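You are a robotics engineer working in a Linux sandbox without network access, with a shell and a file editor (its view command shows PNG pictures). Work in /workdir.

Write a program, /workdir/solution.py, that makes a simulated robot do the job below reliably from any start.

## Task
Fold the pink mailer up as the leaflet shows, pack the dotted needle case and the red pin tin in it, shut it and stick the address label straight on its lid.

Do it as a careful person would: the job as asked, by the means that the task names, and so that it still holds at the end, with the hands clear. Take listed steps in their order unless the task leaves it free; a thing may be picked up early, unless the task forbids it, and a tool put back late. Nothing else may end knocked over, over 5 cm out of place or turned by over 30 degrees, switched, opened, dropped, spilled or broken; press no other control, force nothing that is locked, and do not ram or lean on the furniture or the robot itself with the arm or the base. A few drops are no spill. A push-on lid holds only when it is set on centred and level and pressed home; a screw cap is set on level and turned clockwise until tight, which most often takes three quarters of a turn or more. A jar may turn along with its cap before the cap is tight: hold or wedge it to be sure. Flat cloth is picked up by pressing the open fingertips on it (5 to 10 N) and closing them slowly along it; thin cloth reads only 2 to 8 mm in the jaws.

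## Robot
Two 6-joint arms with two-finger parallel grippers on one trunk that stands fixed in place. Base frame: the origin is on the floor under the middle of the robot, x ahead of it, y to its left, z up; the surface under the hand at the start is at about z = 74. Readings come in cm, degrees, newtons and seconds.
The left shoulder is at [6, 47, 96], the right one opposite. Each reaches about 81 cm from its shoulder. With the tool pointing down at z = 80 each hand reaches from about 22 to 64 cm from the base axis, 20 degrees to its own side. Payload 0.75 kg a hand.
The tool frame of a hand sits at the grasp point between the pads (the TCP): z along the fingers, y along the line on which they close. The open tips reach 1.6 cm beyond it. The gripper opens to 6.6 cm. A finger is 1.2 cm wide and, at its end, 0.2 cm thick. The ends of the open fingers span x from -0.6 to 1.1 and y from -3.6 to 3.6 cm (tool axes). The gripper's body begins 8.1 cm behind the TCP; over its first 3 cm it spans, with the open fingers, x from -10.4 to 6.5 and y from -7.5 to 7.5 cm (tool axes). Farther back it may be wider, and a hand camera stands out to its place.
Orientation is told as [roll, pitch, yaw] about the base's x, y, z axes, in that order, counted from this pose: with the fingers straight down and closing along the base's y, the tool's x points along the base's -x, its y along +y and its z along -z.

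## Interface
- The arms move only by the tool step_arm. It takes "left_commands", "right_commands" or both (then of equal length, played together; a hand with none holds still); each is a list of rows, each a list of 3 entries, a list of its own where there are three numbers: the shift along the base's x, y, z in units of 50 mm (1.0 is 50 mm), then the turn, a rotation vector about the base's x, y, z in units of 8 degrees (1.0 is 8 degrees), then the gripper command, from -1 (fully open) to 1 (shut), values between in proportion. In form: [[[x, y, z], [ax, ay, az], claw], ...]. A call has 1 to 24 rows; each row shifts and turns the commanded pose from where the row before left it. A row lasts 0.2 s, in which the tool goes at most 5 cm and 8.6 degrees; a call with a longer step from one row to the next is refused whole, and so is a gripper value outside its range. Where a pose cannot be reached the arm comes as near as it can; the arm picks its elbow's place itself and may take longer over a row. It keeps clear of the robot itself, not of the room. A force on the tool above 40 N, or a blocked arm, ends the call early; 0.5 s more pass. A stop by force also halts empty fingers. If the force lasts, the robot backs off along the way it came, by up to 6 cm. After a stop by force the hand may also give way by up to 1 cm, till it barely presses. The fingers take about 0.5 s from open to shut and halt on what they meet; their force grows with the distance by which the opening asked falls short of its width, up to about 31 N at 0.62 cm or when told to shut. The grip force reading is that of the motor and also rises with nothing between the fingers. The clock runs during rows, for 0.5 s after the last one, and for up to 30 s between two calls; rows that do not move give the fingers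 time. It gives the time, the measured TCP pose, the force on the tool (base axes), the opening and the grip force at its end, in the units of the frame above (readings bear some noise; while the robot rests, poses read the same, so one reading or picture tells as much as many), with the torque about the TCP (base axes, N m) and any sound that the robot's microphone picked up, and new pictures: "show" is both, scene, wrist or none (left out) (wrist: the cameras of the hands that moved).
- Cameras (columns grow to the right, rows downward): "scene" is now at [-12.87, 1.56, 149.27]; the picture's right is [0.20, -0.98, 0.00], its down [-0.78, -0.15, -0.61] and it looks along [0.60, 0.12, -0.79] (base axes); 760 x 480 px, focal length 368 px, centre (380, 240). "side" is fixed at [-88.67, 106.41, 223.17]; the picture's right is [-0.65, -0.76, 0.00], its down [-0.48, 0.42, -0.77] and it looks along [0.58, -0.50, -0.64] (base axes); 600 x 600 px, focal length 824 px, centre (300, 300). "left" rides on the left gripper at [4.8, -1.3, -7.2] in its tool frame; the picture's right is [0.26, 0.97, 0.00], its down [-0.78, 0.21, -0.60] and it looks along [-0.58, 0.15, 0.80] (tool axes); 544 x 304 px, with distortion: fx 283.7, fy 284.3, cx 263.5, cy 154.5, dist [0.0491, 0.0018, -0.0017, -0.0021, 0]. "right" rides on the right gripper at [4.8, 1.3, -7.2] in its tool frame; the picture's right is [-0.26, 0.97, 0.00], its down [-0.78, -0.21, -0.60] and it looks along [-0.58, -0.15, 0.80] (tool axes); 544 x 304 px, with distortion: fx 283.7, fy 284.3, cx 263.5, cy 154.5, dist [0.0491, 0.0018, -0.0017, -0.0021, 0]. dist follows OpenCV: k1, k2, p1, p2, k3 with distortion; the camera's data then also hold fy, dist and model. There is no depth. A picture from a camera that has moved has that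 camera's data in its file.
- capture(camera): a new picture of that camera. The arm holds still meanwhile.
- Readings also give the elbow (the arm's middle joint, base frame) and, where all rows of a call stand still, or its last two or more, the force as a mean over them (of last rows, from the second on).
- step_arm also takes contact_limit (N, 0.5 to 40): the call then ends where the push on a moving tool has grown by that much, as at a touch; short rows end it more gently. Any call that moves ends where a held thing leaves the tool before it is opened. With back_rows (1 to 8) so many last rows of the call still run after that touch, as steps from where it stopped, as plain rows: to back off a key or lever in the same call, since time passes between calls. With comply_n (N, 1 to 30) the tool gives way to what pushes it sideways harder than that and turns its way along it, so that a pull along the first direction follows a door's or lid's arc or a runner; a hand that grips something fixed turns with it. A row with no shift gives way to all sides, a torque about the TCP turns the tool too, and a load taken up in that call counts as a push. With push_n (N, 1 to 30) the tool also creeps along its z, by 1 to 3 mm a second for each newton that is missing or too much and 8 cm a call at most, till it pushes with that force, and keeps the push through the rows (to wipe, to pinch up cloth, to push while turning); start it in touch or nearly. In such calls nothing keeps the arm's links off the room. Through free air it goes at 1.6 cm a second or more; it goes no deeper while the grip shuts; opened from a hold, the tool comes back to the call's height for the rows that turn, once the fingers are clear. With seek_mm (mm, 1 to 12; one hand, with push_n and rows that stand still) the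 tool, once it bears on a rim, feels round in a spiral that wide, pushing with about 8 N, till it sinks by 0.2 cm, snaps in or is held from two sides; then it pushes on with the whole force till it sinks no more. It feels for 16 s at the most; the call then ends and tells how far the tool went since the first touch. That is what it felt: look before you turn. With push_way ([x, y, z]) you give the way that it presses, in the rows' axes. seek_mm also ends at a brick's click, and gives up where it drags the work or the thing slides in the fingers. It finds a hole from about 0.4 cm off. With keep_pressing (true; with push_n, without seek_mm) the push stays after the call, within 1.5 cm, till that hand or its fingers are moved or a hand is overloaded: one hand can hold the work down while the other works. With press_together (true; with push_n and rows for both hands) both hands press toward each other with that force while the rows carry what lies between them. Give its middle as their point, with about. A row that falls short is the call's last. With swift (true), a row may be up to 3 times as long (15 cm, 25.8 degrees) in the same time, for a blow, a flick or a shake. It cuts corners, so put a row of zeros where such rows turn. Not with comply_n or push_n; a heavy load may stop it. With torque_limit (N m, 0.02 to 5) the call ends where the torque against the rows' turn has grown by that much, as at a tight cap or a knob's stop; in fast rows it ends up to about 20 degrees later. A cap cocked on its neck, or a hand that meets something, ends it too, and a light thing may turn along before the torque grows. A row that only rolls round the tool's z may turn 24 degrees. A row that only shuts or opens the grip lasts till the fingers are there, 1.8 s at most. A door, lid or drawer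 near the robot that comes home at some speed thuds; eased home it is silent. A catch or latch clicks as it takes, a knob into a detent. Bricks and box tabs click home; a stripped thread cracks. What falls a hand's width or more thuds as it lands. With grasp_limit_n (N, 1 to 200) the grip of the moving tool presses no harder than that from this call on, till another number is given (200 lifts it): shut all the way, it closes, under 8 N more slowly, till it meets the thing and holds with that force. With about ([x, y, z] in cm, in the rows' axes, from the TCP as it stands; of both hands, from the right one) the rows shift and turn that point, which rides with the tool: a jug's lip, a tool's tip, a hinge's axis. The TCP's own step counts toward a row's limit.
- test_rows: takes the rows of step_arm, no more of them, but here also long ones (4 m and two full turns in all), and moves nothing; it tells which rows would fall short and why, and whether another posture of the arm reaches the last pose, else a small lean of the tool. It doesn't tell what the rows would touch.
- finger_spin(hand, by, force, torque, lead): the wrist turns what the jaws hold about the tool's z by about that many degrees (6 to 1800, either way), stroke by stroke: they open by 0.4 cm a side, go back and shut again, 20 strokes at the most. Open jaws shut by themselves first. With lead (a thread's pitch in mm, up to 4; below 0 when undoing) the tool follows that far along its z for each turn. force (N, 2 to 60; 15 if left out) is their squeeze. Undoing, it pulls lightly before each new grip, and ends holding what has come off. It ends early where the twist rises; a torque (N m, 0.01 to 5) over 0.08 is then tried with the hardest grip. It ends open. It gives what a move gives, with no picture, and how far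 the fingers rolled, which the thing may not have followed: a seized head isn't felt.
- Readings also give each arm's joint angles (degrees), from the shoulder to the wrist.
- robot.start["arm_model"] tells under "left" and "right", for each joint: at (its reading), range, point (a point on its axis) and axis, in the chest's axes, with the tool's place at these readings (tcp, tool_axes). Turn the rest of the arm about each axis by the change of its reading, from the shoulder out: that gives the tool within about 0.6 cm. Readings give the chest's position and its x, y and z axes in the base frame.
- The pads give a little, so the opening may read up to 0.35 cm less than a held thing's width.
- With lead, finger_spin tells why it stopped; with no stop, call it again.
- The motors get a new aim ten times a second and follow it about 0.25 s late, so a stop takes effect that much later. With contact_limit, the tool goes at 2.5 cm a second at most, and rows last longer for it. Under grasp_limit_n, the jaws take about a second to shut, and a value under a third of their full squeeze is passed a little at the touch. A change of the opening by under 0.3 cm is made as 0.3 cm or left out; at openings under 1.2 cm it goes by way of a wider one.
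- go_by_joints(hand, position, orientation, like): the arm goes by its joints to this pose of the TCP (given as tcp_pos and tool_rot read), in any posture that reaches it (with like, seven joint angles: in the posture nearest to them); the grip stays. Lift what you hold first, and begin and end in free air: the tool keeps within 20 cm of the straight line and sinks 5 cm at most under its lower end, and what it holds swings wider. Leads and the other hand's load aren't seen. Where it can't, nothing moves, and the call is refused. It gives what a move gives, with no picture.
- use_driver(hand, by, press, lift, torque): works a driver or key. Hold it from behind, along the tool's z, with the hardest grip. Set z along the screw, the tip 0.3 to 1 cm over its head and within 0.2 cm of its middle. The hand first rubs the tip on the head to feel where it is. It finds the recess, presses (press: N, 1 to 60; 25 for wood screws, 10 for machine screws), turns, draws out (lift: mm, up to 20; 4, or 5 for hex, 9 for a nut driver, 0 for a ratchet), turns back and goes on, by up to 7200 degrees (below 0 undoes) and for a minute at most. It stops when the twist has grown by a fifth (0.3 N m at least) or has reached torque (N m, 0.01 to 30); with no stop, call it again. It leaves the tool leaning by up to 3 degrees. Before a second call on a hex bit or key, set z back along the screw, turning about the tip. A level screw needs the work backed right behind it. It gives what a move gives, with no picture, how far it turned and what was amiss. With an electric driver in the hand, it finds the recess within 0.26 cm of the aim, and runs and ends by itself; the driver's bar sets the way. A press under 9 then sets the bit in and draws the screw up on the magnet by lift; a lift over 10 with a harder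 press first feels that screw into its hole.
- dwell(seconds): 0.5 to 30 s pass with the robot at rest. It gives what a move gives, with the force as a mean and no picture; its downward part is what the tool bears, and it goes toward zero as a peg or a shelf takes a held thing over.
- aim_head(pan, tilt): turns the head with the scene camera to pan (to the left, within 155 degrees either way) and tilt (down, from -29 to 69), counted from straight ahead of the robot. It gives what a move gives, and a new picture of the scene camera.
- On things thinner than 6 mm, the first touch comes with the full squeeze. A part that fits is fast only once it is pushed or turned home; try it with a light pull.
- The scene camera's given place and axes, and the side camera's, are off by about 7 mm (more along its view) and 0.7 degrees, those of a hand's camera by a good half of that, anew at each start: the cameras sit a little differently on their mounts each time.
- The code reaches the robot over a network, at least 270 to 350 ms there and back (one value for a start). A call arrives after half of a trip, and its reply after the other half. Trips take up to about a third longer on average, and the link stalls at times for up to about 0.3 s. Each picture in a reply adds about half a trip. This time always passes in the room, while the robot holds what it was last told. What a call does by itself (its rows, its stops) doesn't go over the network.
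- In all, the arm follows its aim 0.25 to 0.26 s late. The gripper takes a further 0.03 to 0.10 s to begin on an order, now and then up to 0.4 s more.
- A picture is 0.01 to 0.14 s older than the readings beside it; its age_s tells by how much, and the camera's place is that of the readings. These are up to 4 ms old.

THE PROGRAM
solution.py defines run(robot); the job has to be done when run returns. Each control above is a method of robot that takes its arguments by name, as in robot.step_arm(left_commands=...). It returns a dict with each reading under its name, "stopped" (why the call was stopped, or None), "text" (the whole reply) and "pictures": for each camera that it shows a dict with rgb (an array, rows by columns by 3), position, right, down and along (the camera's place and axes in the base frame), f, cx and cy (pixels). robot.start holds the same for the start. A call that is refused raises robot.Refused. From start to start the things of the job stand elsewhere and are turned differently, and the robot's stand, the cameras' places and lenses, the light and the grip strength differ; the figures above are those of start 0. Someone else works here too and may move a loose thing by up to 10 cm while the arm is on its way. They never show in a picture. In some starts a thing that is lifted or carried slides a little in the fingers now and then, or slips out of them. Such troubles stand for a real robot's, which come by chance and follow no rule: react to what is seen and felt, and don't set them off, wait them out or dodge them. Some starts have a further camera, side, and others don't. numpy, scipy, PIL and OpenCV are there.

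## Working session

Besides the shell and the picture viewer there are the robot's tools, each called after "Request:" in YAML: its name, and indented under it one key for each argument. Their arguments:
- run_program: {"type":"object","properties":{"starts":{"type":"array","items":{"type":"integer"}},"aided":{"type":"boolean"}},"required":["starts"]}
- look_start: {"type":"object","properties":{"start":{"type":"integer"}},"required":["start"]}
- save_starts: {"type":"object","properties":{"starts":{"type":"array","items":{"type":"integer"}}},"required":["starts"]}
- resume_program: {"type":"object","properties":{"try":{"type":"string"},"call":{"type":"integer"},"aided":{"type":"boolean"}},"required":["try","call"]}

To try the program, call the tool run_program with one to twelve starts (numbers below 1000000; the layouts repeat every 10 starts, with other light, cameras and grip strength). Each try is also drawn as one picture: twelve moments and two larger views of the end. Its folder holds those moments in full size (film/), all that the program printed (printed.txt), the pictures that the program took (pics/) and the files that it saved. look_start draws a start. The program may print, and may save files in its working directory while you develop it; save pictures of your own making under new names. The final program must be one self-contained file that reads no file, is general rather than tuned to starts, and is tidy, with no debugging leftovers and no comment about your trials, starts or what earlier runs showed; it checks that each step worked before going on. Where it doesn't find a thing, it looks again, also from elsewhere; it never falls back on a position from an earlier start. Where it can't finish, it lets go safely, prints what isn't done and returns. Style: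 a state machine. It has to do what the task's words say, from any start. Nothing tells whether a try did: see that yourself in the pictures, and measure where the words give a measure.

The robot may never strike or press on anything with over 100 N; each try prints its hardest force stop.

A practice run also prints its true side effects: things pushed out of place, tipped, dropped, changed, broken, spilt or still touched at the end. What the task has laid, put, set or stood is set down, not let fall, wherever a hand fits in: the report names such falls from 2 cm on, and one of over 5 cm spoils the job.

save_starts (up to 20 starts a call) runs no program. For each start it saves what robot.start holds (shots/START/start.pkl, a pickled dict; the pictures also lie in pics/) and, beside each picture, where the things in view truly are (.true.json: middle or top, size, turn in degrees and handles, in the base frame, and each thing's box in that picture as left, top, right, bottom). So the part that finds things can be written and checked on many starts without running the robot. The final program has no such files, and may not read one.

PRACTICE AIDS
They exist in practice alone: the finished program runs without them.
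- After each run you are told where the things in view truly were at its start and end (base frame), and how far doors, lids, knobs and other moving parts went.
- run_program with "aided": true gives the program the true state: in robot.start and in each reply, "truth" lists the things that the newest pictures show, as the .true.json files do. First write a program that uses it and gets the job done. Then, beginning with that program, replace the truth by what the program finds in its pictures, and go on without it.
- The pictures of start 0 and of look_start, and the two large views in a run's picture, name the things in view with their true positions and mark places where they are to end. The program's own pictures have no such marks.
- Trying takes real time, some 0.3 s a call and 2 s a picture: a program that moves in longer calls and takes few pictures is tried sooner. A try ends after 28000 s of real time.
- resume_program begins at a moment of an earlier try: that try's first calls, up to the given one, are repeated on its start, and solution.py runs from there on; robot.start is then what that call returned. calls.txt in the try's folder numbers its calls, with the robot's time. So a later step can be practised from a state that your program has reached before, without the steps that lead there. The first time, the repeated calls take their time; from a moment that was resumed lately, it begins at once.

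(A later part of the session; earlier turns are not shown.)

```bash
cd /workdir; cat dev/lid.py; cat dev/pack.py
```

```text
# ----------------------------------------------------------------- the lid

class Closer(Folder):
    def hold_side(self, s):
        """Takes the finished side wall s between the jaws and bears on it."""
        box, arm = self.box, self.hand(s)
        self.approach({arm: (box.at(7.96 * s, -0.8, 3.3), stance(box, s, 0, 30, 0))}, {arm: jaws(3)}, 6)
        self.grip(arm, SHUT)
        self.go(arm, Way(push=-6 * Z, rows=2), free=False, leading=0)
        self.report("   side held", arm.width, arm.force)
        return 0.7 < arm.width < 1.3

    def bend_wing(self, s, target):
        """Pinches a wing of the upright lid from above and turns it far inwards."""
        box, arm, wing, ways = self.box, self.hand(s), ("wing", s), []
        rest = box.angle[wing]
        for angle in np.linspace(rest, target, 12):
            bent = box.bent({wing: angle})
            R = bent.frames[wing][0]
            ways.append(Way(bent.at(s * (WING_U + 2.9), 16.7, 0, wing),
                            leaning(R @ vec(s * sin(25), cos(25), 0), s * R[:, 0]), rows=2))
            ways[-1].angle = angle
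        self.approach({arm: (ways[0].tip, ways[0].R)}, {arm: jaws(3)}, 6)
        self.grip(arm, SHUT)
        self.report("   wing", arm.width)
        if 0.1 < arm.width < 0.7:
            for part in (ways[1:7], ways[7:] + [Way(rows=14)]):
                self.go(arm, *part, free=False, holding=True)
                self.report("   wing", box.local(arm.tip) - box.local(arm.aimed[0]), arm.force, arm.width)
            self.go(arm, *[way for way in ways[-2::-1] if way.angle > rest_angle(target, True) - 5], free=False)
            self.belief.expect({wing: (rest_angle(target, True), 8)})
        self.let_go(arm)

    def bend_tuck(self, s, target):
        """Pinches the tuck and tips it forwards while the lid leans back."""
        box, arm = self.box, self.hand(s)
        lid, tuck, rest = box.angle["lid"], box.angle["tuck"], rest_angle(target - 12, True)

        def pinch(lid, tuck, **more):
            bent = box.bent({"lid": lid, "tuck": tuck})
            R = bent.frames["tuck"][0]
            return Way(bent.at(2.5 * s, 21.9, 0, "tuck"), leaning(R @ vec(s * sin(15), cos(15), 0), s * R[:, 0]), **more)

        first = min(tuck, 60 - lid)
        ways = [pinch(lid * (1 - k) - 49 * k, first + k * (target - first), rows=2) for k in np.linspace(0, 1, 12)]
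        self.approach({arm: (pinch(lid, tuck).tip, ways[0].R)}, {arm: jaws(3 + 0.1 * (tuck - first))}, 6 - 0.06 * (tuck - first))
        self.grip(arm, SHUT)
        self.report("   tuck", arm.width)
        if 0.1 < arm.width < 0.7:
            for part in (ways[1:7], ways[7:] + [Way(rows=14)]):
                self.go(arm, *part, free=False, holding=True)
                self.report("   tuck", box.local(arm.tip) - box.local(arm.aimed[0]), arm.force, arm.width)
            self.go(arm, pinch(-28, 90, rows=5), pinch(-8, rest, rows=5), free=False)
            self.belief.expect({"tuck": (rest, 6), "lid": (-14, 8)})
        self.let_go(arm)

    def squeeze_ways(self, s, target):
        """The path on which one finger folds a wing against the lid while the other backs the lid."""
        box, wing, ways = self.box, ("wing", s), []
        rest, R, back = box.angle[wing], stance(box, s, 50, box.angle["lid"], 90), -box.frames["lid"][0][:, 2]
        for angle in np.linspace(rest - 20, target, 12):
            bent = box.bent({wing: angle})
            finger = bent.at(s * (WING_U + 3.1), 16.4, -SKIN - 0.45 * max(sin(angle), 0) ** 2, wing)
            width = (box.at(0, 16.4, -SKIN - np.interp(angle, (90, 115), (0.7, 0)), "lid") - finger) @ back
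            push = 0.6 * spring(bent, wing, rest, 0.27, 3.1)
            ways.append(Way(finger + across(R, back) * width / 2, R, jaws(width), push - back * (push @ back), rows=2))
        return ways

    def squeeze_wings(self, target):
        box = self.box
        paths = {self.hand(s): self.squeeze_ways(s, target) for s in (-1, 1)}
        self.approach({arm: (ways[0].tip, ways[0].R) for arm, ways in paths.items()}, {arm: ways[0].grip for arm, ways in paths.items()}, 4)
        for part in (slice(1, 7), slice(7, 10), slice(10, None)):
            self.move({arm: ways[part] for arm, ways in paths.items()}, free=False)
            self.report("   wings", *[box.local(arm.tip) - box.local(arm.aimed[0]) for arm in paths], self.left.width, self.right.width)
        self.move({arm: [Way(rows=5)] + [Way(way.tip, way.R, way.grip, rows=2) for way in ways[-2:1:-1]] for arm, ways in paths.items()})
        self.leave(*paths, back=5)
        self.belief.expect({("wing", s): (rest_angle(target, True), 10) for s in (-1, 1)})

    def hold_rim(self, s):
        """Where a hand bears on the finished side wall s, clear of the lid."""
        return self.box.at(8.1 * s, -2, 5.8), stance(self.box, s, 33, 8, 180)

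    def shut_ways(self, s):
        """The path on which one finger lowers the lid while the other steers the tuck behind the front wall."""
        box, ways = self.box, []
        lid, tuck = box.angle["lid"], box.angle["tuck"]
        for lowered, folded, reach, lean, slack in (
                (lid - 7, tuck - 7, 3.0, 3, 2.0), (lid, tuck, 3.0, 0, 1.8), (max(lid, 15), tuck + 6, 3.0, -14, 0.7),
                (32, tuck + 6, 3.4, -15, 0), (48, tuck + 6, 4.1, -5, 0), (51, 86, 4.1, 8, 0), (52, 102, 4.1, 14, 0),
                (52, 119, 4.0, 20, 0), (58, 120, 3.4, 25, 0), (65, 118, 2.9, 32, 0), (71, 115, 2.5, 37, 0)):
            bent, R = box.bent({"lid": lowered, "tuck": folded}), stance(box, s, 12, lean, -90)
            front, back, inward = bent.at(2.5 * s, 20.5 + reach, -SKIN - 0.05, "tuck"), across(R, box.v), bent.frames["lid"][0][:, 2]
            width = (bent.at(0, 17, -SKIN - 0.05, "lid") - front) @ inward / (back @ inward) + slack
            on_tuck = spring(bent, "tuck", tuck, 0.45, reach)
            on_lid = (0.55 * (lowered - max(lid, rest_angle(lowered))) - np.linalg.norm(on_tuck) * (reach + LID * cos(folded))) / 6.5
            ways.append(Way(front + back * width / 2, R, jaws(width), 0.7 * (on_tuck + max(on_lid, 0) * inward), rows=3))
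        for angle, lean in ((73, 15), (75, -3), (82, -8), (90, -8)):
            bent, R = box.bent({"lid": angle, "tuck": 180 - angle}), stance(box, s, 8, lean, -90)
            ways.append(Way(bent.at(2.5 * s, 17.9, -SKIN, "lid") - across(R, box.v) * 2.1, R, jaws(4.2), -2 * Z, rows=3))
        return ways

    def steer(self, arm, ways, extra):
        """Runs ways against a spring with an extra push; gives the extra push that brings the hand to the last of them."""
        self.go(arm, *[Way(way.tip, way.R, way.grip, way.push + extra, way.rows) for way in ways], free=False)
        for _ in range(2):
            miss = arm.aimed[0] - arm.tip
            self.report("   steer", -miss @ self.box.R, arm.push, arm.force, arm.width)
            if np.linalg.norm(miss) < 0.3:
                break
            self.go(arm, Way(push=arm.push + 0.8 * arm.stiffness() @ miss, rows=3), free=False)
        return arm.push - ways[-1].push

    def shut_lid(self, s):
        """Steers lid and tuck into the box and presses the lid home."""
        box, arm, holder, ways = self.box, self.hand(s), self.hand(-s), self.shut_ways(s)
        self.approach({holder: self.hold_rim(-s), arm: (ways[0].tip, ways[0].R)}, {holder: SHUT, arm: ways[0].grip}, 6)
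        self.press(holder, 20)
        extra = np.zeros(3)
        for part in (ways[1:6], ways[6:8], ways[8:9], ways[9:11]):
            extra = self.steer(arm, part, extra)
        for part in (ways[11:13], ways[13:]):
            self.go(arm, *part, free=False)
            self.report("   lid", box.local(arm.tip) - box.local(arm.aimed[0]), arm.force, arm.width)
        self.press(arm, 10)
        self.go(arm, Way(rows=18), free=False)
        self.report("   down", box.local(arm.tip), arm.force)
        self.leave(arm, holder)
        self.report("   left")
        self.belief.expect({("wing", 1): (90, 1), ("wing", -1): (90, 1)})

# ------------------------------------------------------- packing, labelling

BERTHS = {"needle case": (-3.2, 0.4), "pin tin": (3.2, 0.3)}    # where the things lie in the box, (u, v)
LABEL_U, LABEL_V, BITE = 2.3, 15.55, 1.2                        # the label's place on the lid; how much of it is pinched


def tell(seen):
    return seen and (seen.place, round(seen.yaw, 1), round(seen.misfit, 2), round(seen.whole, 2))


class Packer(Closer):
    def find(self, name):
        """Looks for a loose thing with the head, the hands drawn aside in various ways, then with a hand."""
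        level = self.level + FEEDER * (name == "label")
        arm = self.right if name == "label" else self.left
        for aside, pan in ((vec(0, 0, 0), 0), (vec(-2, 9, 8), 15), (vec(-1, -24, 9), 15)):
            poses = {hand: self.rest_pose(hand) for hand in self.arms}
            poses[arm] = poses[arm][0] + aside * (1, arm.side, 1), poses[arm][1]
            self.travel(poses, OPEN, grasp_limit_n=200)
            self.note(self.robot.aim_head(pan=pan * arm.side, tilt=52))
            seen = spot(name, self.view("scene"), level)
            self.report("  find", name, tell(seen))
            if seen:
                return seen
        for x, y in ((34, 24), (50, 24), (34, 38), (50, 38)):
            self.travel({arm: (vec(x, y * arm.side, 100), leaning(Z, -X))}, show="wrist")
            seen = spot(name, self.view(arm.name), level, 0.3)
            if seen:
                return seen
        return None

    def inspect(self, arm, thing, R, distance=9):
        """Looks at a thing from close by, following it if it has been moved; None if it is not seen."""
        for _ in range(3):
            self.travel({arm: (gaze(arm, thing.place + Z, R, distance), R)}, OPEN, show="wrist", grasp_limit_n=200)
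            seen = spot(thing.name, self.view(arm.name), thing.place[2], 0.3, thing.place)
            self.report("  inspect", thing.name, tell(seen))
            if seen is None or np.linalg.norm(seen.place - thing.place) < 2.5:
                return seen
            thing = seen
        return None

    def packing_stance(self):
        return leaning(Z - 0.2 * self.box.v, self.box.v)

    def grasp_stance(self, arm, thing):
        """The best tool axes for taking a thing across its width."""
        ways = [thing.along, -thing.along] if thing.name == "needle case" else [vec(*way, 0) for way in COMPASS[::3]]
        out, card = unit((thing.place - arm.points[0]) * (1, 1, 0)), self.box.edges()[0]
        roll, options = arm.posture(self.box.place, self.packing_stance())[0][5], []
        for way in ways:
            for lean in (0, 0.1, 0.2):
                R = leaning(Z - 0.2 * way - lean * (out - way * (out @ way)), way)
                body = np.vstack([hull(thing.place, R), hull(gaze(arm, thing.place + Z, R, 9), R)])
                free = min(ease(arm, thing.place + 9 * Z, R), ease(arm, thing.place, R),
                           5 * gap(body, card), 5 * clearance(body, self.blocks), 12)
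                options.append((free - 40 * lean - 0.02 * abs(arm.posture(thing.place, R)[0][5] - roll), R))
                if free == 12:
                    break
        return max(options, key=lambda option: option[0])[1]

    def pick(self, arm, thing):
        """Takes a thing from the board; True if it is in the jaws."""
        R = self.grasp_stance(arm, thing)
        for close in (False, True):
            if close:
                self.go(arm, Way(thing.place + 4 * Z, R), Way(thing.place + 2.8 * Z, rows=3), Way(), show="wrist")
                seen = spot(thing.name, self.view(arm.name), thing.place[2], 0.3, thing.place, 2.5)
                self.report("  near", tell(seen))
            else:
                seen = self.inspect(arm, thing, R)
            if seen is None:
                return False
            thing = seen
            if thing.name == "needle case":
                twist = (thing.yaw - np.degrees(np.arctan2(R[1, 0], R[0, 0])) + 90) % 180 - 90
                if abs(twist) > 25:
                    return False
                R = turn(Z * twist) @ R
        tip = vec(*thing.place[:2], self.level + 0.3 if thing.place[2] > self.level - 0.6 else self.level - 0.3)
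        self.go(arm, Way(tip + 2 * Z, R, rows=2), Way(tip + 0.6 * Z, rows=3), Way(tip, rows=3), Way())
        self.grip(arm, SHUT, 25)
        self.report("  picked", arm.width, arm.tip - tip, arm.force)
        return abs(arm.width - THINGS[thing.name][2]) < 0.5

    def stow(self, arm, name):
        """Carries the thing in the jaws low to the box and sets it down inside, tilted clear of the side wall."""
        watcher, (start, _) = self.other(arm), arm.pose()
        above, side = max(start[2] - self.level, 0.2), np.sign(BERTHS[name][0])
        self.go(arm, Way(start + 2.7 * Z, rows=4), holding=True)
        self.move({arm: arm.swing_to(vec(*self.box.at(-25, -1)[:2], start[2] + 2.7), self.packing_stance()),
                   watcher: watcher.swing_to(*self.look_pose(1))}, step=2.5, holding=True, show="wrist")
        self.glance(watcher)
        box, R = self.box, turn(-12 * side * self.box.v) @ self.packing_stance()
        berth = box.at(*BERTHS[name], SKIN + above + 0.5)
        hover = berth - 6.7 * (R[:, 2] - box.v * (R[:, 2] @ box.v))
        self.go(arm, Way(box.at(-15, 0, 7.3 + above)), Way(hover + 0.2 * Z), Way(hover, R, rows=2), Way(), step=2, holding=True, show="wrist")
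        tip, axes = arm.pose()
        axes = axes @ turn(-11.3 * Y) @ np.diag([1.0, -1, -1])
        seen = spot(name, self.view(arm.name).within(tip, axes), -above, 0.3, -above * Z, 4)
        self.report("  held", arm.width, tell(seen))
        shift = box.v * (0 if seen is None else np.clip(-seen.place[0], -1.0, 1.0))
        self.go(arm, Way(0.8 * hover + 0.2 * berth + shift, rows=2), Way(0.15 * hover + 0.85 * berth + shift, rows=5),
                Way(berth + shift - 0.1 * Z, rows=4), Way(), free=False, holding=True)
        self.report("  down", box.local(arm.tip), arm.force, arm.width)
        self.insist(arm, Way(), Way(berth + shift, grip=jaws(arm.width + 0.7), rows=3), Way(rows=2),
                    Way(berth + shift - 2.5 * R[:, 2], rows=3), Way(berth + shift - 7 * R[:, 2]))
        self.report("  released")

    def set_aside(self, arm):
        """Sets the thing in the jaws down on the board beside the box."""
        tip, R, free = arm.tip, self.packing_stance(), self.box.at(-24, -1)
        high = tip[2] if self.box.local(tip)[0] < -20 else self.level + 8
        self.go(arm, Way(vec(*tip[:2], high), rows=3))
        self.go(arm, *arm.swing_to(vec(*free[:2], high), R), Way(free + 2 * Z), Way(free + 0.3 * Z, rows=4), Way(grip=OPEN, rows=4), step=2)

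    def lies_inside(self, arm, name):
        """Whether a thing shows on the floor of the box from one of two places above it."""
        box = self.box
        for u, lean in ((0.6 * BERTHS[name][0], 0), (-3, 22)):
            self.travel({arm: (box.at(u, -1, 8), turn(-lean * box.v) @ self.packing_stance())}, OPEN, show="wrist", grasp_limit_n=200)
            seen = spot(name, self.view(arm.name), box.place[2] + SKIN, 0.3, box.place, 6.5)
            self.report("  lies", tell(seen), seen and box.local(seen.place))
            if seen:
                break
        self.go(arm, Way(box.at(-19, -1.5, 11)))
        return seen is not None

    @staticmethod
    def label_stance(along, rise):
        """Tool axes for fingers that point along a label, dipping by this angle, one above the other."""
        return aim(along * cos(rise) - Z * sin(rise), np.cross(along, Z))

    def take_label(self, arm, label):
        """Pinches the end of the label that stands over the feeder's edge, and peels it off."""
        label = self.inspect(arm, label, self.label_stance(label.along, 78), 8)
        if label is None or abs(label.yaw) > 45:
            return False
        along, R = label.along, self.label_stance(label.along, 30)
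        tip = label.place - (3.75 - BITE) * along
        self.go(arm, Way(tip + 6 * Z, self.label_stance(along, 42)), Way(rows=2), swing=3)
        self.go(arm, Way(tip - 1.8 * along + 3.5 * Z, grip=jaws(3.6)), Way(tip - 1.8 * along + 0.5 * Z, rows=3), Way(), show="wrist")
        seen = spot("label", self.view(arm.name), label.place[2], 0.3, label.place)
        self.report("  near", tell(seen))
        if seen and seen.whole > 0.55 and seen.along @ along > 0.99 and np.linalg.norm(seen.place - label.place) < 1.2:
            tip = seen.place - (3.75 - BITE) * along
        self.go(arm, Way(tip - 1.0 * along, self.label_stance(along, 38), rows=2), Way(tip, R, rows=4), Way(),
                Way(grip=jaws(1.5), rows=2), Way(grip=SHUT, rows=5))
        self.report("  pinched", arm.width, arm.force)
        self.go(arm, *[Way(tip + up * Z + on * along, rows=5) for up, on in ((1.5, 0.2), (3.5, 0.8), (6, 1.5))])
        return True

    def held_label(self, arm, view):
        """The middle of the far edge of the label in the jaws and the way in which it points, or None."""
        tip, R = arm.pose()
        axes = turn(-4 * R[:, 0]) @ np.column_stack([R[:, 2], -R[:, 0], -R[:, 1]])
        seen = spot("label", view.within(tip, axes), 0, 0.3, (3.75 - BITE) * X, 3)
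        self.report("  in hand", tell(seen))
        return seen and (tip + axes @ (seen.place + 3.75 * seen.along), axes @ seen.along)

    def lay_label(self, arm, helper):
        """Sets the far edge of the label on the lid, lays it down towards the near edge and lets it go under the other hand."""
        box = self.box
        middle = box.at(LABEL_U, LABEL_V, -SKIN, "lid")
        far, R, reach = middle + 3.75 * box.v, self.label_stance(box.v, 30), 7.5 - BITE
        watch = stance(box, -1, 40, 0, 90)
        self.go(arm, *arm.swing_to(far - reach * R[:, 2] + 6 * Z, R), step=2.5)
        self.travel({arm: (far - reach * R[:, 2] + 2 * Z, R), helper: (gaze(helper, middle + 2 * Z, watch, 10), watch)}, show="wrist")
        view = self.view(helper.name)
        held = self.held_label(arm, view)
        if held is None:
            return False
        edge, way = held
        twist = turn(Z * np.degrees(np.arctan2(way @ box.u, way @ box.v)))
        chord, R = twist @ (arm.tip - edge), twist @ arm.pose()[1]
        self.report("  chord", box.local(edge), chord @ box.R, rotvec(twist))
        slope, ways = np.degrees(np.arctan2(chord[2], -chord @ box.v)), [Way(far + chord + 0.8 * Z, R, rows=3), Way(far + chord, rows=4)]
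        for k in np.linspace(0, 1, 5)[1:]:
            ways.append(Way(far + (1 - 0.01 * k) * turn(k * (slope - 5) * box.u) @ chord, turn(4 * k * box.u) @ R, rows=3))
        self.go(arm, *ways[:2], show="wrist")
        self.report("  edge down", arm.force)
        self.go(arm, *ways[2:], Way(), show="wrist")
        self.view(helper.name)
        self.report("  laid", box.local(arm.tip), arm.force)
        press = stance(box, -1, 30, -8, 90)
        self.approach({helper: (middle + 1.8 * box.v + 0.1 * Z, press)}, {helper: SHUT}, 5)
        self.press(helper, 7)
        tip, R = arm.aimed
        self.insist(arm, Way(), Way(tip + 0.35 * Z, grip=jaws(0.9), rows=4), Way(rows=2),
                    Way(tip + 1.4 * Z - 1.8 * box.v, self.label_stance(box.v, 42), rows=7), Way(tip + 5 * Z - 2.1 * box.v + 8 * box.u))
        self.report("  let go")
        self.travel({arm: (box.at(15, -2, 14), self.label_stance(X, 90))})
        return True

    def smooth_label(self, arm, holder):
        """Strokes the label down from its far end to its near one while the other hand holds the box."""
        box = self.box
        middle, R = box.at(LABEL_U, LABEL_V, -SKIN, "lid"), stance(box, -1, 22, 0, 90)
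        self.approach({holder: (box.at(8.1, 0, 5.8), stance(box, 1, 40, 0, -90))}, {holder: SHUT}, 4)
        self.press(holder, 20)
        for aside in (0, -2, 2):
            start = middle + (aside + 0.4) * box.u + 3.2 * box.v + 0.3 * Z
            self.go(arm, Way(push=np.zeros(3)), Way(arm.aimed[0] * (1, 1, 0) + (middle[2] + 2) * Z, grip=SHUT, rows=2),
                    Way(start + 1.7 * Z, R, rows=3), Way(start, rows=3))
            self.go(arm, Way(rows=4), Way(start - 8 * box.v, rows=16), Way(), free=False, push_n=4, push_way=[0, 0, -1])
            self.report("  stroked", box.local(arm.tip), arm.force)
        self.leave(arm, holder, back=7)
        self.travel({arm: (gaze(arm, middle, R, 9), R), holder: self.look_pose(1)}, OPEN, show="wrist")
        seen = spot("label", self.view(arm.name), middle[2], 0.3, middle, 4)
        self.report("  label", tell(seen), seen and box.local(seen.place))
        return seen
```

```bash
cd /workdir; cat dev/arm.py dev/room.py dev/base.py
```

```text
# -------------------------------------------------------------------- arms

JOINTS = [0, 1, 3, 4, 5, 6]                             # the joints that move
PLAY = vec(0.14, 0.78, 0.43, 0.2, 0.2, 0.16)            # lag by friction, degrees
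STIFFNESS = vec(1.2, 4.6, 4.0, 0.8, 1.5, 0.2)           # N m per degree


class Stopped(Exception):
    """The robot broke off a move."""


class Arm:
    """One arm: its kinematics, its last reading and what it has been told.

    Poses are those of the point between the fingertips. The joints truly
    stand at their readings plus `offset`, which the hand camera measures.
    """

    def __init__(self, name, start):
        model, chest = start["arm_model"][name], vec(*start["chest position"])
        self.name = name
        self.side = 1 if name == "left" else -1
        self.zero = np.array(model["at"])[JOINTS]
        self.limits = np.array(model["range"])[JOINTS] + (0.7, -0.7)
        self.limits[2, 0] += 10         # the elbow is never quite stretched
        self.points = np.array(model["point"])[JOINTS] + chest
        self.axes = np.array([unit(a) for a in np.array(model["axis"])[JOINTS]])
        self.home_R = orthonormal(np.array(model["tool_axes"]).T)
        self.home_tip = model["tcp"] + chest + self.home_R @ TIP
        self.offset = np.zeros(6)
        self.read(start)
        self.grip = jaws(self.width)
        self.goal, self.told, self.lead = self.q.copy(), self.q.copy(), np.zeros(6)
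        self.push, self.trust = np.zeros(3), 0.0

    def forward(self, q):
        """Fingertip place, tool axes and Jacobian (per degree) at these angles."""
        R, t, points, axes = np.eye(3), np.zeros(3), [], []
        for point, axis, angle in zip(self.points, self.axes, q - self.zero):
            points.append(R @ point + t)
            axes.append(R @ axis)
            Q = turn(axis * angle)
            t, R = t + R @ (point - Q @ point), R @ Q
        tip, axes = R @ self.home_tip + t, np.array(axes)
        return tip, R @ self.home_R, np.vstack([np.radians(np.cross(axes, tip - points).T), axes.T])

    def inverse(self, tip, R, q):
        """Angles near q for a pose, or for the nearest that can be reached, and by how much they miss it."""
        best, damping, (low, high) = None, 1e-4, self.limits.T
        for _ in range(40):
            at, axes, J = self.forward(q)
            miss = np.r_[tip - at, rotvec(R @ axes.T)]
            if best is None or miss @ miss < best[1] @ best[1] - 1e-5:
                best, damping = (q, miss, J), max(damping / 4, 1e-4)
            else:
                (q, miss, J), damping = best, damping * 10
            if np.abs(miss).max() < 5e-3 or damping > 1:
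                break
            pull = J.T @ miss
            J = J * ~((q <= low) & (pull < 0) | (q >= high) & (pull > 0))
            step = np.linalg.solve(J.T @ J + damping * np.eye(6), J.T @ miss)
            q = np.clip(q + step * min(1, 15 / max(np.abs(step).max(), 1e-9)), low, high)
        return best[0], np.abs(best[1]).max()

    def read(self, reply):
        R = from_rpy(reply[self.name + "_tool_rot"])
        tip = reply[self.name + "_tcp_pos"] + R @ TIP
        self.q = self.inverse(tip, R, np.array(reply[self.name + "_joint angles"])[JOINTS])[0]
        self.force = vec(*reply[self.name + "_force"])
        self.width = reply[self.name + "_gripper_width"]

    def pose(self, q=None):
        return self.forward((self.q if q is None else q) + self.offset)[:2]

    @property
    def tip(self):
        return self.pose()[0]

    @property
    def aimed(self):
        return self.pose(self.goal)

    def solve(self, tip, R, near):
        q, miss = self.inverse(tip, R, near + self.offset)
        return q - self.offset, miss

    def posture(self, tip, R):
        """Angles for a pose with the elbow up and the wrist least twisted, and their miss."""
        waist = self.side * np.degrees(np.arctan2(self.points[0][1] - tip[1], tip[0] - self.points[0][0]))
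        guess = (waist, 35, 80, 0, 70) if R[2, 2] < -0.6 or R[0, 2] < 0.7 else (waist + 20, 20, 130, -100, 55)
        found = [self.solve(tip, R, vec(*guess, roll)) for roll in (-110, 0, 110)]
        return min(found, key=lambda option: option[1] + 1e-4 * np.abs(option[0][3:]).sum() + 0.04 * (option[0][4] < 0))

    def swing_to(self, tip, R):
        """Waypoints on a straight line to a pose, the wrist turning the way that its joints allow."""
        start, q = self.aimed[0], self.posture(tip, R)[0]
        parts = int(np.ceil(np.abs(q - self.goal).max() / 30 + 1e-6))
        return [Way(start + (tip - start) * k / parts, self.pose(self.goal + (q - self.goal) * k / parts)[1])
                for k in range(1, parts + 1)]

    def tcp(self, q):
        tip, R, _ = self.forward(q)
        return tip - R @ TIP, R

    def bracing(self, q, push):
        """Joint offsets with which the tool exerts this force."""
        return np.degrees(self.forward(q)[2][:3].T @ push) / 100 / STIFFNESS

    def stiffness(self):
        """The force, per cm, with which the joints resist a shift of the fingertips."""
        J = self.forward(self.q)[2][:3]
        return np.linalg.inv(np.degrees(J / STIFFNESS) @ J.T / 100)


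class Way:
    """A waypoint; what is left out stays. `push`, a force to exert there, ends when the hand moves on."""

    def __init__(self, tip=None, R=None, grip=None, push=None, rows=1):
        self.tip, self.R, self.grip, self.push, self.rows = tip, R, grip, push, rows


class Body:
    """Plays waypoints on both arms, leading each joint by its friction lag."""

    def __init__(self, robot):
        self.robot = robot
        self.left, self.right = self.arms = [Arm(name, robot.start) for name in HANDS]
        self.reply, self.clicks = robot.start, 0

    def other(self, arm):
        return self.right if arm is self.left else self.left

    def note(self, reply):
        self.reply = reply
        self.clicks += bool(re.search(r"heard:.*click", reply["text"]))
        for arm in self.arms:
            arm.read(reply)
        return reply

    @staticmethod
    def spread(paths, step, swing):
        """Cuts lists of waypoints into rows that run together."""
        rows = {arm: [] for arm in paths}
        last = {arm: (*arm.aimed, arm.grip, arm.push) for arm in paths}
        longest = max(len(ways) for ways in paths.values())
        for ways in zip(*(ways + [Way()] * (longest - len(ways)) for ways in paths.values())):
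            legs, count = {}, 1
            for arm, way in zip(paths, ways):
                tip, R, grip, push = last[arm]
                last[arm] = (tip if way.tip is None else way.tip, R if way.R is None else way.R,
                             grip if way.grip is None else way.grip,
                             push * (way.tip is None) if way.push is None else way.push)
                push = push * (way.tip is None or way.push is not None)
                legs[arm] = tip, last[arm][0] - tip, R, rotvec(last[arm][1] @ R.T), push
                count = max(count, way.rows, np.linalg.norm(legs[arm][1]) / step, np.linalg.norm(legs[arm][3]) / swing)
            count = int(np.ceil(count - 0.01))
            for arm, (tip, shift, R, twist, push) in legs.items():
                rows[arm] += [(tip + shift * k, turn(twist * k) @ R, last[arm][2], push + (last[arm][3] - push) * k)
                              for k in np.arange(1, count + 1) / count]
        return rows

    def move(self, paths, step=3.0, swing=6.0, free=True, leading=20, holding=False, show=None, **options):
        """Runs {arm: [Way, ...]}.

        Unless a hand is `holding` something, the move goes on when card slides off the fingers.
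        """
        plans = {}
        for arm, rows in self.spread(paths, step, swing).items():
            goal, lead, plans[arm] = arm.goal, arm.lead, []
            braced = goal + arm.bracing(goal, arm.push)
            for tip, R, grip, push in rows:
                goal, before = arm.solve(tip, R, goal)[0], braced
                braced = goal + arm.bracing(goal, push)
                lead = np.clip(lead + leading * (braced - before), -PLAY, PLAY)
                plans[arm].append((np.clip(braced + lead, *arm.limits.T), grip, goal, lead, push))
        idle = {arm: (arm.told, arm.grip, arm.goal, arm.lead, arm.push) for arm in self.arms if arm not in plans}
        slips = shortfalls = 0
        while any(plans.values()):
            plans = self.limit_steps(plans)
            pictures = {"show": show} if show and all(len(plan) <= 24 for plan in plans.values()) else {}
            done = self.send({arm: plan[:24] for arm, plan in plans.items()}, {**options, **pictures})
            plans, stop = {arm: plan[done:] for arm, plan in plans.items()}, self.reply["stopped"]
            shortfalls += "out of reach" in self.reply["text"]
            if shortfalls > 8 or stop and ("held thing" not in stop or holding or slips > 5):
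                raise Stopped(stop or "out of reach")
            if stop:
                # The stop has taken the preload off both hands, so the idle one gets it back first.
                slips += 1
                plans = {arm: [(arm.told, arm.grip, arm.goal, arm.lead, arm.push)] * 2 + plan
                         for arm, plan in plans.items() if arm not in idle}
                rows = max(map(len, plans.values()))
                plans.update({arm: [entry] * rows for arm, entry in idle.items() if "push_n" not in options})
        for arm in paths if free else ():
            if not arm.push.any():
                arm.told = arm.told + (1 - arm.trust) * (arm.q - arm.goal)
                arm.trust = 0.6

    @staticmethod
    def limit_steps(plans):
        """Splits rows that the leads have made longer than a row may be."""
        split = {arm: [] for arm in plans}
        for entries in zip(*plans.values()):
            before = {arm: split[arm][-1][0] if split[arm] else arm.told for arm in plans}
            parts = 1
            for arm, entry in zip(plans, entries):
                (p0, R0), (p1, R1) = arm.tcp(before[arm]), arm.tcp(entry[0])
                parts = max(parts, np.linalg.norm(p1 - p0) / 4.7, np.linalg.norm(rotvec(R1 @ R0.T)) / 8.2)
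            parts = int(np.ceil(parts))
            for arm, (told, *rest) in zip(plans, entries):
                split[arm] += [(before[arm] + (told - before[arm]) * k / parts, *rest) for k in range(1, parts + 1)]
        return split

    def send(self, plans, options):
        """Plays up to 24 rows; gives how many of them were finished."""
        commands = {}
        for arm, plan in plans.items():
            poses = [arm.tcp(q) for q in [arm.told] + [entry[0] for entry in plan]]
            commands[arm.name + "_commands"] = [
                [((p1 - p0) / 5).tolist(), (rotvec(R1 @ R0.T) / 8).tolist(), float(entry[1])]
                for (p0, R0), (p1, R1), entry in zip(poses, poses[1:], plan)]
        reply = self.note(self.robot.step_arm(**commands, **options))
        if reply["stopped"]:
            row = int(re.search(r"in row (\d+)|$", reply["stopped"]).group(1) or 1)
        else:
            row = int(re.search(r"out of reach.*?row (\d+)|\Z", reply["text"]).group(1) or 24)
        for arm, plan in plans.items():
            arm.told, arm.grip, arm.goal, arm.lead, arm.push = plan[min(row, len(plan)) - 1]
            arm.trust *= "push_n" not in options
        for arm in self.arms:
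            if reply["stopped"] or arm.name + " hand out of reach" in reply["text"]:
                arm.goal, arm.told, arm.lead, arm.push, arm.trust = arm.q.copy(), arm.q.copy(), np.zeros(6), np.zeros(3), 0.0
        return row - bool(reply["stopped"])

    def grip(self, arm, grip, limit=None):
        """Works the jaws alone and waits for them."""
        options = {} if limit is None else {"grasp_limit_n": limit}
        arm.grip = grip
        self.note(self.robot.step_arm(**{arm.name + "_commands": [[[0, 0, 0], [0, 0, 0], grip]]}, **options))

    def go(self, arm, *ways, **options):
        self.move({arm: list(ways)}, **options)

    def insist(self, arm, *ways):
        """Runs a way out of contact, taking it up again from its second point if the robot breaks it off."""
        try:
            self.go(arm, *ways)
        except Stopped:
            self.go(arm, *ways[1:])

# --------------------------------------------------------------- clearance

def hull(tip, R, width=GAPE):
    """Points on a hand that stands at this pose."""
    points = [(x, side * (width / 2 + 0.2 * back), back) for side in (-1, 1) for back in range(0, 10, 2)
              for x in (-0.6 - 0.35 * back, 0.6 + 0.15 * back)]
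    points += [(x, y, back) for x in (-3, 2.3) for y in np.linspace(-7.5, 7.5, 9) for back in (9.7, 12)]
    points += [(x, y, back) for y in (-2.3, 0, 2.3) for x, back in (
        (4, 8.3), (6.2, 8.3), (6.2, 10.3), (-6, 13), (-8.7, 11.5), (-10.6, 12.3), (-9.7, 14.5), (-6, 15.5))]
    points += [(x, y, back) for x in (-3, 3) for y in (-3, 3) for back in range(14, 27, 3)]
    return tip + (np.array(points) * (1, 1, -1)) @ R.T


def gap(points, others):
    return float(np.sqrt(((points[:, None] - others) ** 2).sum(-1).min()))


def ease(arm, tip, R):
    """Degrees by which a pose keeps the joints off their ends and the wrist off straight; the shoulder needs more, to press."""
    q, miss = arm.posture(tip, R)
    return float(min(np.abs(q[:, None] - arm.limits).min(), arm.limits[1, 1] - q[1] - 2, abs(q[4])) - 20 * miss)


def clearance(points, blocks):
    """Least distance of these points from boxes given as (low corner, high corner)."""
    return min(float(np.linalg.norm(np.maximum(np.maximum(low - points, points - high), 0), axis=1).min())
               for low, high in blocks)


def crowding(cards, blocks, things):
    """How badly each set of points on the board runs into blocks and, less so, into loose things."""
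    cost = sum(np.maximum(2 - np.maximum(low - cards, cards - high)[..., :2].max(-1).min(-1), 0) for low, high in blocks)
    for thing in things:
        cost = cost + 0.25 * np.maximum(thing.radius + 0.5 - np.linalg.norm(cards - thing.place, axis=-1).min(-1), 0)
    return cost

# --------------------------------------------------------------------- job

class Lost(Exception):
    """The mailer cannot be made out from anywhere."""


def leaning(up, x):
    """Tool axes for a hand that stands along `up` from its fingertips."""
    return aim(-np.asarray(up, float), x)


def gaze(arm, target, R, distance):
    """Where the fingertips go for the hand camera to have the target between them."""
    return target - distance * R @ vec(-0.45, 0.13 * arm.side, 0.88)


class Base(Body):
    def __init__(self, robot):
        super().__init__(robot)
        self.belief = Belief()
        self.blocks = [(vec(-30, -70, 70), vec(18, 70, 83.3))]
        self.things, self.views = [], []

    @property
    def box(self):
        return self.belief.box

    def adopt(self, belief):
        self.belief = belief
        for arm in self.arms:
            arm.offset = belief.state[JOINT[arm.name]].copy()

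    def report(self, *words):
        pass

    def view(self, name):
        """The newest picture of a camera, taken now if the last move gave none."""
        picture = self.reply.get("pictures", {}).get(name)
        if picture is None:
            picture = self.robot.capture(camera=name)["pictures"][name]
        view = View(name, picture, {arm.name: arm for arm in self.arms}.get(name))
        view.correct(self.belief.state)
        return view

    def rest_pose(self, arm):
        return vec(27, 38 * arm.side, 97), leaning(Z, -X)

    def travel(self, poses, grip=None, **options):
        """Takes hands to {arm: (tip, R)} on straight lines and lets them settle."""
        paths = {arm: arm.swing_to(*pose) + [Way(rows=1)] for arm, pose in poses.items()}
        for ways in paths.values():
            ways[0].grip = grip
        self.move(paths, step=4.5, swing=8, **options)

    @property
    def level(self):
        """The height of the board."""
        return self.box.place[2] - SKIN

    def survey_pose(self, pan=0, tilt=52):
        """Draws the hands aside and turns the head to the board."""
        self.travel({arm: self.rest_pose(arm) for arm in self.arms}, OPEN)
        self.note(self.robot.aim_head(pan=pan, tilt=tilt))

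    def survey(self):
        """Finds the mailer with the head."""
        for pan, tilt in ((0, 52), (12, 58), (-12, 46)):
            self.survey_pose(pan, tilt)
            share = self.belief.search(self.view("scene"))
            self.report("head", round(share, 2), self.belief.state[POSE])
            if share > FITS:
                return True
        return False

    def calibrate(self):
        """Shows the mailer to both hand cameras in several postures, which tells the errors of arms and cameras."""
        place, shares = np.clip(self.box.place, (30, -7, 0), (41, 7, 200)), []
        for lean, x, out in ((vec(0, 0.5, 1), -X, 4), (vec(-0.1, 0.1, 1), Y, 13), (vec(0.1, 0.2, 1), X, 11),
                             (vec(0.35, 0.6, 1), Y, 6), (vec(-0.3, -0.1, 1), -X, 12)):
            poses = {}
            for arm in self.arms:
                mirror = vec(1, arm.side, 1)
                R = leaning(lean * mirror, x * mirror)
                tip = gaze(arm, place + (2, out * arm.side, 0), R, 14)
                poses[arm] = vec(tip[0], arm.side * max(arm.side * tip[1], 12 + arm.side * place[1]), max(tip[2], 86)), R
            self.travel(poses, show="wrist")
            shares.append([self.belief.observe([self.view(arm.name)], reach=60) for arm in self.arms])
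            self.adopt(self.belief)
        self.report("calibrate", np.array(shares).T.ravel())
        return (np.array(shares) > FITS).sum(0).min() >= 3
```

```bash
cd /workdir; cat dev/model.py dev/dbg.py; cat dev/st.sh; cat dev/ed.py
```

```text
# ------------------------------------------------------------------ mailer
# Card coordinates, cm: u along the base's long side, v towards the lid.

SKIN = 0.14                             # half the card's thickness
HALF_U, HALF_V = 8.3, 5.15              # the base, from its middle to the creases
WALL, EAR_U, EAR, LID, TUCK = 5.46, 7.95, 4.72, 9.88, 4.82
RIM_U, INNER_U, FLAP_U, WING_U, WING = 13.85, 14.52, 19.69, 7.25, 4.49


def blank_panels():
    """name: (parent, a point of the crease, the way out from it, outline)."""
    def whole(half):
        return half + [(-u, v) for u, v in half[::-1]]

    def strip(u0, v0, u1, v1):
        return [(u0, -v0), (u1, -v1), (u1, v1), (u0, v0)]

    panels = {
        "base": (None, (0, 0), (0, 1), whole([(8.3, -5.15), (8.3, 5.15)])),
        "front": ("base", (0, -5.15), (0, -1), whole([(7.95, -5.15), (7.95, -10.6), (1.15, -10.6), (0.6, -9.65)])),
        "back": ("base", (0, 5.15), (0, 1), whole([(7.95, 5.15), (7.95, 10.62)])),
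        "lid": ("back", (0, 10.62), (0, 1), whole([(7.25, 10.62), (7.25, 20.5)])),
        "tuck": ("lid", (0, 20.5), (0, 1), whole([(6.72, 20.5), (6.7, 23.58), (6.03, 24.75), (4.9, 25.32)])),
    }
    ear = [(7.95, 5.42), (12.67, 5.42), (12.68, 8.8), (10.17, 10.27), (7.95, 10.4)]
    wing = [(7.25, 10.75), (9.03, 11.47), (10.52, 13.04), (11.73, 15.0), (11.74, 18.27), (7.25, 19.85)]
    for s in (1, -1):
        for kind, parent, u, outline in (
                ("outer", "base", HALF_U, strip(HALF_U, 5.3, RIM_U, 5.3)),
                ("rim", ("outer", s), RIM_U, strip(RIM_U, 4.9, INNER_U, 4.87)),
                ("inner", ("rim", s), INNER_U, strip(INNER_U, 4.87, FLAP_U, 4.58)),
                ("front ear", "front", EAR_U, [(u, -v) for u, v in ear]),
                ("back ear", "back", EAR_U, ear),
                ("wing", "lid", WING_U, wing)):
            panels[kind, s] = (parent, (s * u, 0), (s, 0), [(s * a, b) for a, b in outline])
    return panels


PANELS = blank_panels()
NAMES = list(PANELS)
CREASES = NAMES[1:]


def inside_outline(outline, point):
    return cv2.pointPolygonTest(np.float32(outline), (float(point[0]), float(point[1])), False) > 0


def edge_samples():
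    """Points along all panel edges: panel, place, outward normal, and if it is a cut."""
    rows = []
    for k, name in enumerate(NAMES):
        outline = np.array(PANELS[name][3], float)
        kin = [p[3] for other, p in PANELS.items() if name == p[0] or other == PANELS[name][0]]
        for a, b in zip(outline, np.roll(outline, -1, axis=0)):
            length = np.linalg.norm(b - a)
            normal = vec(b[1] - a[1], a[0] - b[0]) / length
            normal *= -1 if inside_outline(outline, (a + b) / 2 + 0.05 * normal) else 1
            for along in np.linspace(0.3, length - 0.3, int(length / 0.45)) if length > 1 else ():
                point = a + (b - a) * along / length
                rows.append((k, *point, 0, *normal, 0, not any(inside_outline(o, point + 0.05 * normal) for o in kin)))
    rows = np.array(rows, float)
    return rows[:, 0].astype(int), rows[:, 1:4], rows[:, 4:7], rows[:, 7] > 0


def panel_chart():
    """Which panel lies at each point of the flat blank, 20 cells to the cm."""
    chart = np.full((760, 840), -1, np.int16)
    for k, name in enumerate(NAMES):
        cv2.fillPoly(chart, [np.round((np.array(PANELS[name][3]) + (21, 12)) * 20).astype(np.int32)], k)
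    return chart


EDGE_PANEL, EDGE_POINT, EDGE_NORMAL, EDGE_CUT = edge_samples()
CHART = panel_chart()
RIMS = {name: np.concatenate([np.linspace((*a, 0), (*b, 0), 5) for a, b in zip(outline, outline[1:] + outline[:1])])
        for name, (_, _, _, outline) in PANELS.items()}


class Mailer:
    """The mailer in one shape: place and yaw of its base, and its crease angles."""

    def __init__(self, place, yaw, angles):
        self.place, self.yaw, self.angle = np.array(place, float), float(yaw), dict(zip(CREASES, angles))
        self.R = turn(Z * yaw)
        self.u, self.v = self.R[:, 0], self.R[:, 1]
        self.frames, self.hinges, self.chains = {"base": (self.R, self.place)}, {}, {"base": []}
        for name in CREASES:
            parent, point, out, _ = PANELS[name]
            (R, t), point, axis = self.frames[parent], vec(*point, 0), np.cross(vec(*out, 0), Z)
            Q = turn(axis * self.angle[name])
            self.frames[name] = R @ Q, t + R @ (point - Q @ point)
            self.hinges[name] = R @ point + t, R @ axis
            self.chains[name] = self.chains[parent] + [name]

    def bent(self, angles):
        return Mailer(self.place, self.yaw, [angles.get(name, self.angle[name]) for name in CREASES])

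    def at(self, u, v, z=0.0, panel="base"):
        """Where a point given in card coordinates is."""
        R, t = self.frames[panel]
        return R @ vec(u, v, z) + t

    def way(self, u, v, z):
        """A direction given in the base's axes."""
        return self.R @ vec(u, v, z)

    def local(self, point):
        return (point - self.place) @ self.R

    def edges(self):
        """Edge samples in the room: place, outward normal, normal of the face."""
        R = np.array([self.frames[name][0] for name in NAMES])[EDGE_PANEL]
        t = np.array([self.frames[name][1] for name in NAMES])[EDGE_PANEL]
        return np.einsum("nij,nj->ni", R, EDGE_POINT) + t, np.einsum("nij,nj->ni", R, EDGE_NORMAL), R[:, :, 2]

    def cast(self, origin, rays):
        """How far along each ray the first panel lies (inf for none), and which it is."""
        depth, panel = np.full(rays.shape[:-1], np.inf), np.full(rays.shape[:-1], -1)
        for k, name in enumerate(NAMES):
            R, t = self.frames[name]
            start, way = (origin - t) @ R, rays @ R
            far = (np.copysign(SKIN, start[2]) - start[2]) / np.where(np.abs(way[..., 2]) < 1e-6, 1e-6, way[..., 2])
            column = np.clip((start[0] + far * way[..., 0] + 21) * 20 + 0.5, 0, 839).astype(int)
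            row = np.clip((start[1] + far * way[..., 1] + 12) * 20 + 0.5, 0, 759).astype(int)
            hit = (CHART[row, column] == k) & (far > 0) & (far < depth)
            depth[hit], panel[hit] = far[hit], k
        return depth, panel
ARM_MODEL={'left': {'at': [42.39, 14.3, 0.0, 82.33, 0.0, 84.36, 42.16], 'range': [[-175.0, 175.0], [-104.0, 70.0], [0.0, 0.0], [2.0, 178.0], [-175.0, 175.0], [-105.0, 126.0], [-175.0, 175.0]], 'point': [[6.0, 47.0, -4.8], [6.0, 47.0, 0.0], [6.0, 47.0, 0.0], [15.73, 38.11, 27.6], [30.41, 24.72, 25.29], [37.74, 18.02, 24.14], [37.61, 18.15, 13.66]], 'axis': [[0.0, 0.0, -1.0], [0.6742, 0.7386, 0.0], [0.0, 0.0, 0.0], [0.6742, 0.7386, 0.0], [-0.7336, 0.6697, 0.1155], [0.6742, 0.7386, 0.0], [0.0128, -0.0117, 0.9999]], 'slides': [False, False, False, False, False, False, False], 'tcp': [37.49, 18.26, 4.16], 'tool_axes': [[-0.9999, 0.0032, 0.0121], [0.0033, 0.9999, 0.0116], [-0.012, 0.0117, -0.9999]]}, 'right': {'at': [51.75, 15.18, 0.0, 77.61, 0.17, 88.13, 51.47], 'range': [[-175.0, 175.0], [-104.0, 70.0], [0.0, 0.0], [2.0, 178.0], [-175.0, 175.0], [-105.0, 126.0], [-175.0, 175.0]], 'point': [[6.0, -47.0, -4.81], [6.0, -47.0, 0.0], [6.0, -47.0, 0.0], [14.42, -36.32, 27.39], [26.79, -20.63, 26.42], [32.97, -12.79, 25.93], [32.84, -12.9, 15.46]], 'axis': [[0.0, 0.0, 1.0], [-0.7853, 0.6191, 0.0], [0.0, 0.0, 0.0], [-0.7853, 0.6191, 0.0], [0.6184, 0.7844, -0.0487], [-0.7852, 0.6192, 0.003], [-0.0123, -0.0108, -0.9999]], 'slides': [False, False, False, False, False, False, False], 'tcp': [32.73, -13.0, 5.96], 'tool_axes': [[-0.9999, -0.0038, 0.0116], [-0.004, 0.9999, -0.0107], [-0.0115, -0.0108, -0.9999]]}}
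import time,pickle
np.set_printoptions(precision=2,suppress=True,linewidth=200)
LOG=[];T={}
KNOWN={'t','taken','chest position','chest axes','head pan, tilt'}|{h+'_'+k for h in HANDS for k in ['tcp_pos','tool_rot','force','wrist_torque','gripper_width','gripper_force','joint angles','elbow']}
class Spy:
    def __init__(s,r): s.r=r; s.start=dict(r.start); print('model' if 'arm_model' in s.start else 'nomodel',end=' '); s.start.setdefault('arm_model',ARM_MODEL); s.Refused=r.Refused; s.log('start',r.start,{})
    def log(s,n,r,k):
        T['now']=set()
        for t in r.get('truth') or []: T[t['name']]=t; T['now'].add(t['name'])
        LOG.append({a:(v if a!='pictures' else {c:{a:b for a,b in p.items() if a!='rgb'} for c,p in v.items()}) for a,v in r.items()}); LOG[-1].update(real=time.time(),call=n,args=k)
        for l in r['text'].split('\n'):
            if l.split(':')[0] in KNOWN or any(w in l for w in('joints allow','mean force','still pressing','changed by as much','stops so far')): continue
            print('   !',len(LOG)-1,l[:200])
        return r
    def __getattr__(s,n): return lambda **k:s.log(n,getattr(s.r,n)(**k),k)
def tstate():
    if 'pink mailer' not in T: return ''
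    m=T['pink mailer']; ab=lambda n:''.join(w[0] for w in n.split()[2:]).upper()
    return f"M{m['centre']}{m['yaw']:.0f}/{m['tilt']} "+' '.join(f"{ab(n)}={T[n]['now']:.0f}" for n in sorted(T['now']) if 'now' in T[n] and abs(T[n]['now'])>1.5)
WATCH=[]
def watch():
    t=T.get(WATCH[0]); m=T.get('pink mailer')
    if not t or not m: return ''
    c,u,v=tframe(); d=vec(*t['centre'])-c
    return f"{'' if WATCH[0] in T['now'] else 'old '}{t['centre']} uvz{vec(d@u,d@v,d[2])} yaw{t['yaw']-m['yaw']:.0f}/{t['tilt']} M{m['centre']}{m['yaw']:.0f}"
def tframe():
    m=T['pink mailer']; c=vec(*m['centre']); c[2]=74.9; y=m['yaw']
    return c,vec(cos(y),sin(y),0),vec(-sin(y),cos(y),0)
def run(robot):
    import sys,traceback
    old=sys.stdout; sys.stdout=open('out.txt','w'); t0=time.time()
    try: main(Spy(robot))
    except Exception as e: print('EXC',repr(e),[(f.name,f.lineno) for f in traceback.extract_tb(e.__traceback__)[1:]])
    finally:
        print('real',round(time.time()-t0)); sys.stdout.close(); sys.stdout=old
        pickle.dump(LOG,open('log.pkl','wb'))
class Dev(Job):
    def report(self,*w):
        if w[0]=='##':
            WATCH[:]=[v for k,v in (('needle','dotted needle case'),('pin tin','red pin tin'),('label','address label')) if k in w[1]]
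            print('##',w[1],'n',len(LOG)-1+OFFSET[0],'t',round(self.reply['t'])); return
        print(*w, '|',tstate() if not WATCH or w[0]=='look' else watch()) if T else print(*w)
        if w[0]=='look':
            b=self.box; print('     n',len(LOG)-1+OFFSET[0],'t',round(self.reply['t']),b.place,round(b.yaw,1),{short(n):round(a) for n,a in b.angle.items() if abs(a)>2})
    def checkpoint(self,state,stopped):
        if not stopped and state: save(self,state)
def main(robot):
    j=Dev(robot); state=restore(j) or 'get bearings'
    if 'tweak' in globals(): state=tweak(j,state) or state
    stuck=j.work(state); j.retire(); print('END',stuck,{k:v for k,v in j.visits.items() if v>1},round(j.reply['t']))
dry_main=main
def short(n): return n if isinstance(n,str) else 'LR'[n[1]>0]+''.join(w[0] for w in n[0].split())
OFFSET=[0]
def save(j,stage):
    if 'DRY' in globals(): return
    last=max(i for i,r in enumerate(LOG) if r['call']!='capture')
    extra={k:v for k,v in vars(j).items() if k not in('robot','left','right','arms','reply','belief','things','views')}; extra['things']=[dict(vars(t)) for t in j.things]
    pickle.dump(dict(t=j.reply['t'],tip=j.reply['left_tcp_pos'],stage=stage,call=last+OFFSET[0],state=j.belief.state,cover=j.belief.cover,arms=[dict(vars(a)) for a in j.arms],extra=extra),open(f'ck_{last+OFFSET[0]:03}_{stage.replace(" ","_")}.pkl','wb'))
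def restore(j):
    import base64,zlib
    if 'DRY' in globals() or j.reply['t']<1: return None
    c=min(pickle.loads(zlib.decompress(base64.b64decode(CK))),key=lambda c:abs(c['t']-j.reply['t'])+np.abs(np.subtract(c['tip'],j.reply['left_tcp_pos'])).sum())
    j.belief.state,j.belief.cover=c['state'],c['cover']; vars(j).update(c['extra']); OFFSET[0]=c['call']
    for k,v in enumerate(j.things): j.things[k]=object.__new__(Thing); vars(j.things[k]).update(v)
    j.visits={**dict.fromkeys(STATES,0),**j.visits}
    for a,v in zip(j.arms,c['arms']): vars(a).update(v)
    print('restored',c['stage'],c['call'],c['t'],j.reply['t']); return c['stage']
#!/bin/bash
# st.sh run starts state_regex [visit] : log lines of one visit of a state; G = lines to drop, K = lines to keep
cd /workdir; for s in ${2//,/ }; do echo "== $s"; awk -v p="$3" -v n="${4:-1}" '/^##/{on=0; if($0~p){c++; if(c==n||n==0)on=1}} on' runs/$1_start$s/out.txt | sed -E "s/np.float64//g; s/, 75\.[01]\]/]/; s/  */ /g; s/\[ /[/g; s/ \]/]/g; s/'//g; s/\/0 / /; s/ \(the readings are from.*//; s/the force on the tool passed its limit at//${X:+; $X}" | grep -v "${G:-^XXX}" | grep "${K:-.}" | cut -c1-${W:-190} | head -${N:-99}; done
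def sub(f,a,b,n=1):
    f='/workdir/dev/'+f; s=open(f).read(); assert s.count(a)>=1,(f,a); assert n==0 or s.count(a)==1,(f,a,'many'); open(f,'w').write(s.replace(a,b))
def between(f,a,b,new):
    f='/workdir/dev/'+f; s=open(f).read(); i=s.index(a); j=s.index(b,i) if b else len(s); open(f,'w').write(s[:i]+new+s[j:])
```

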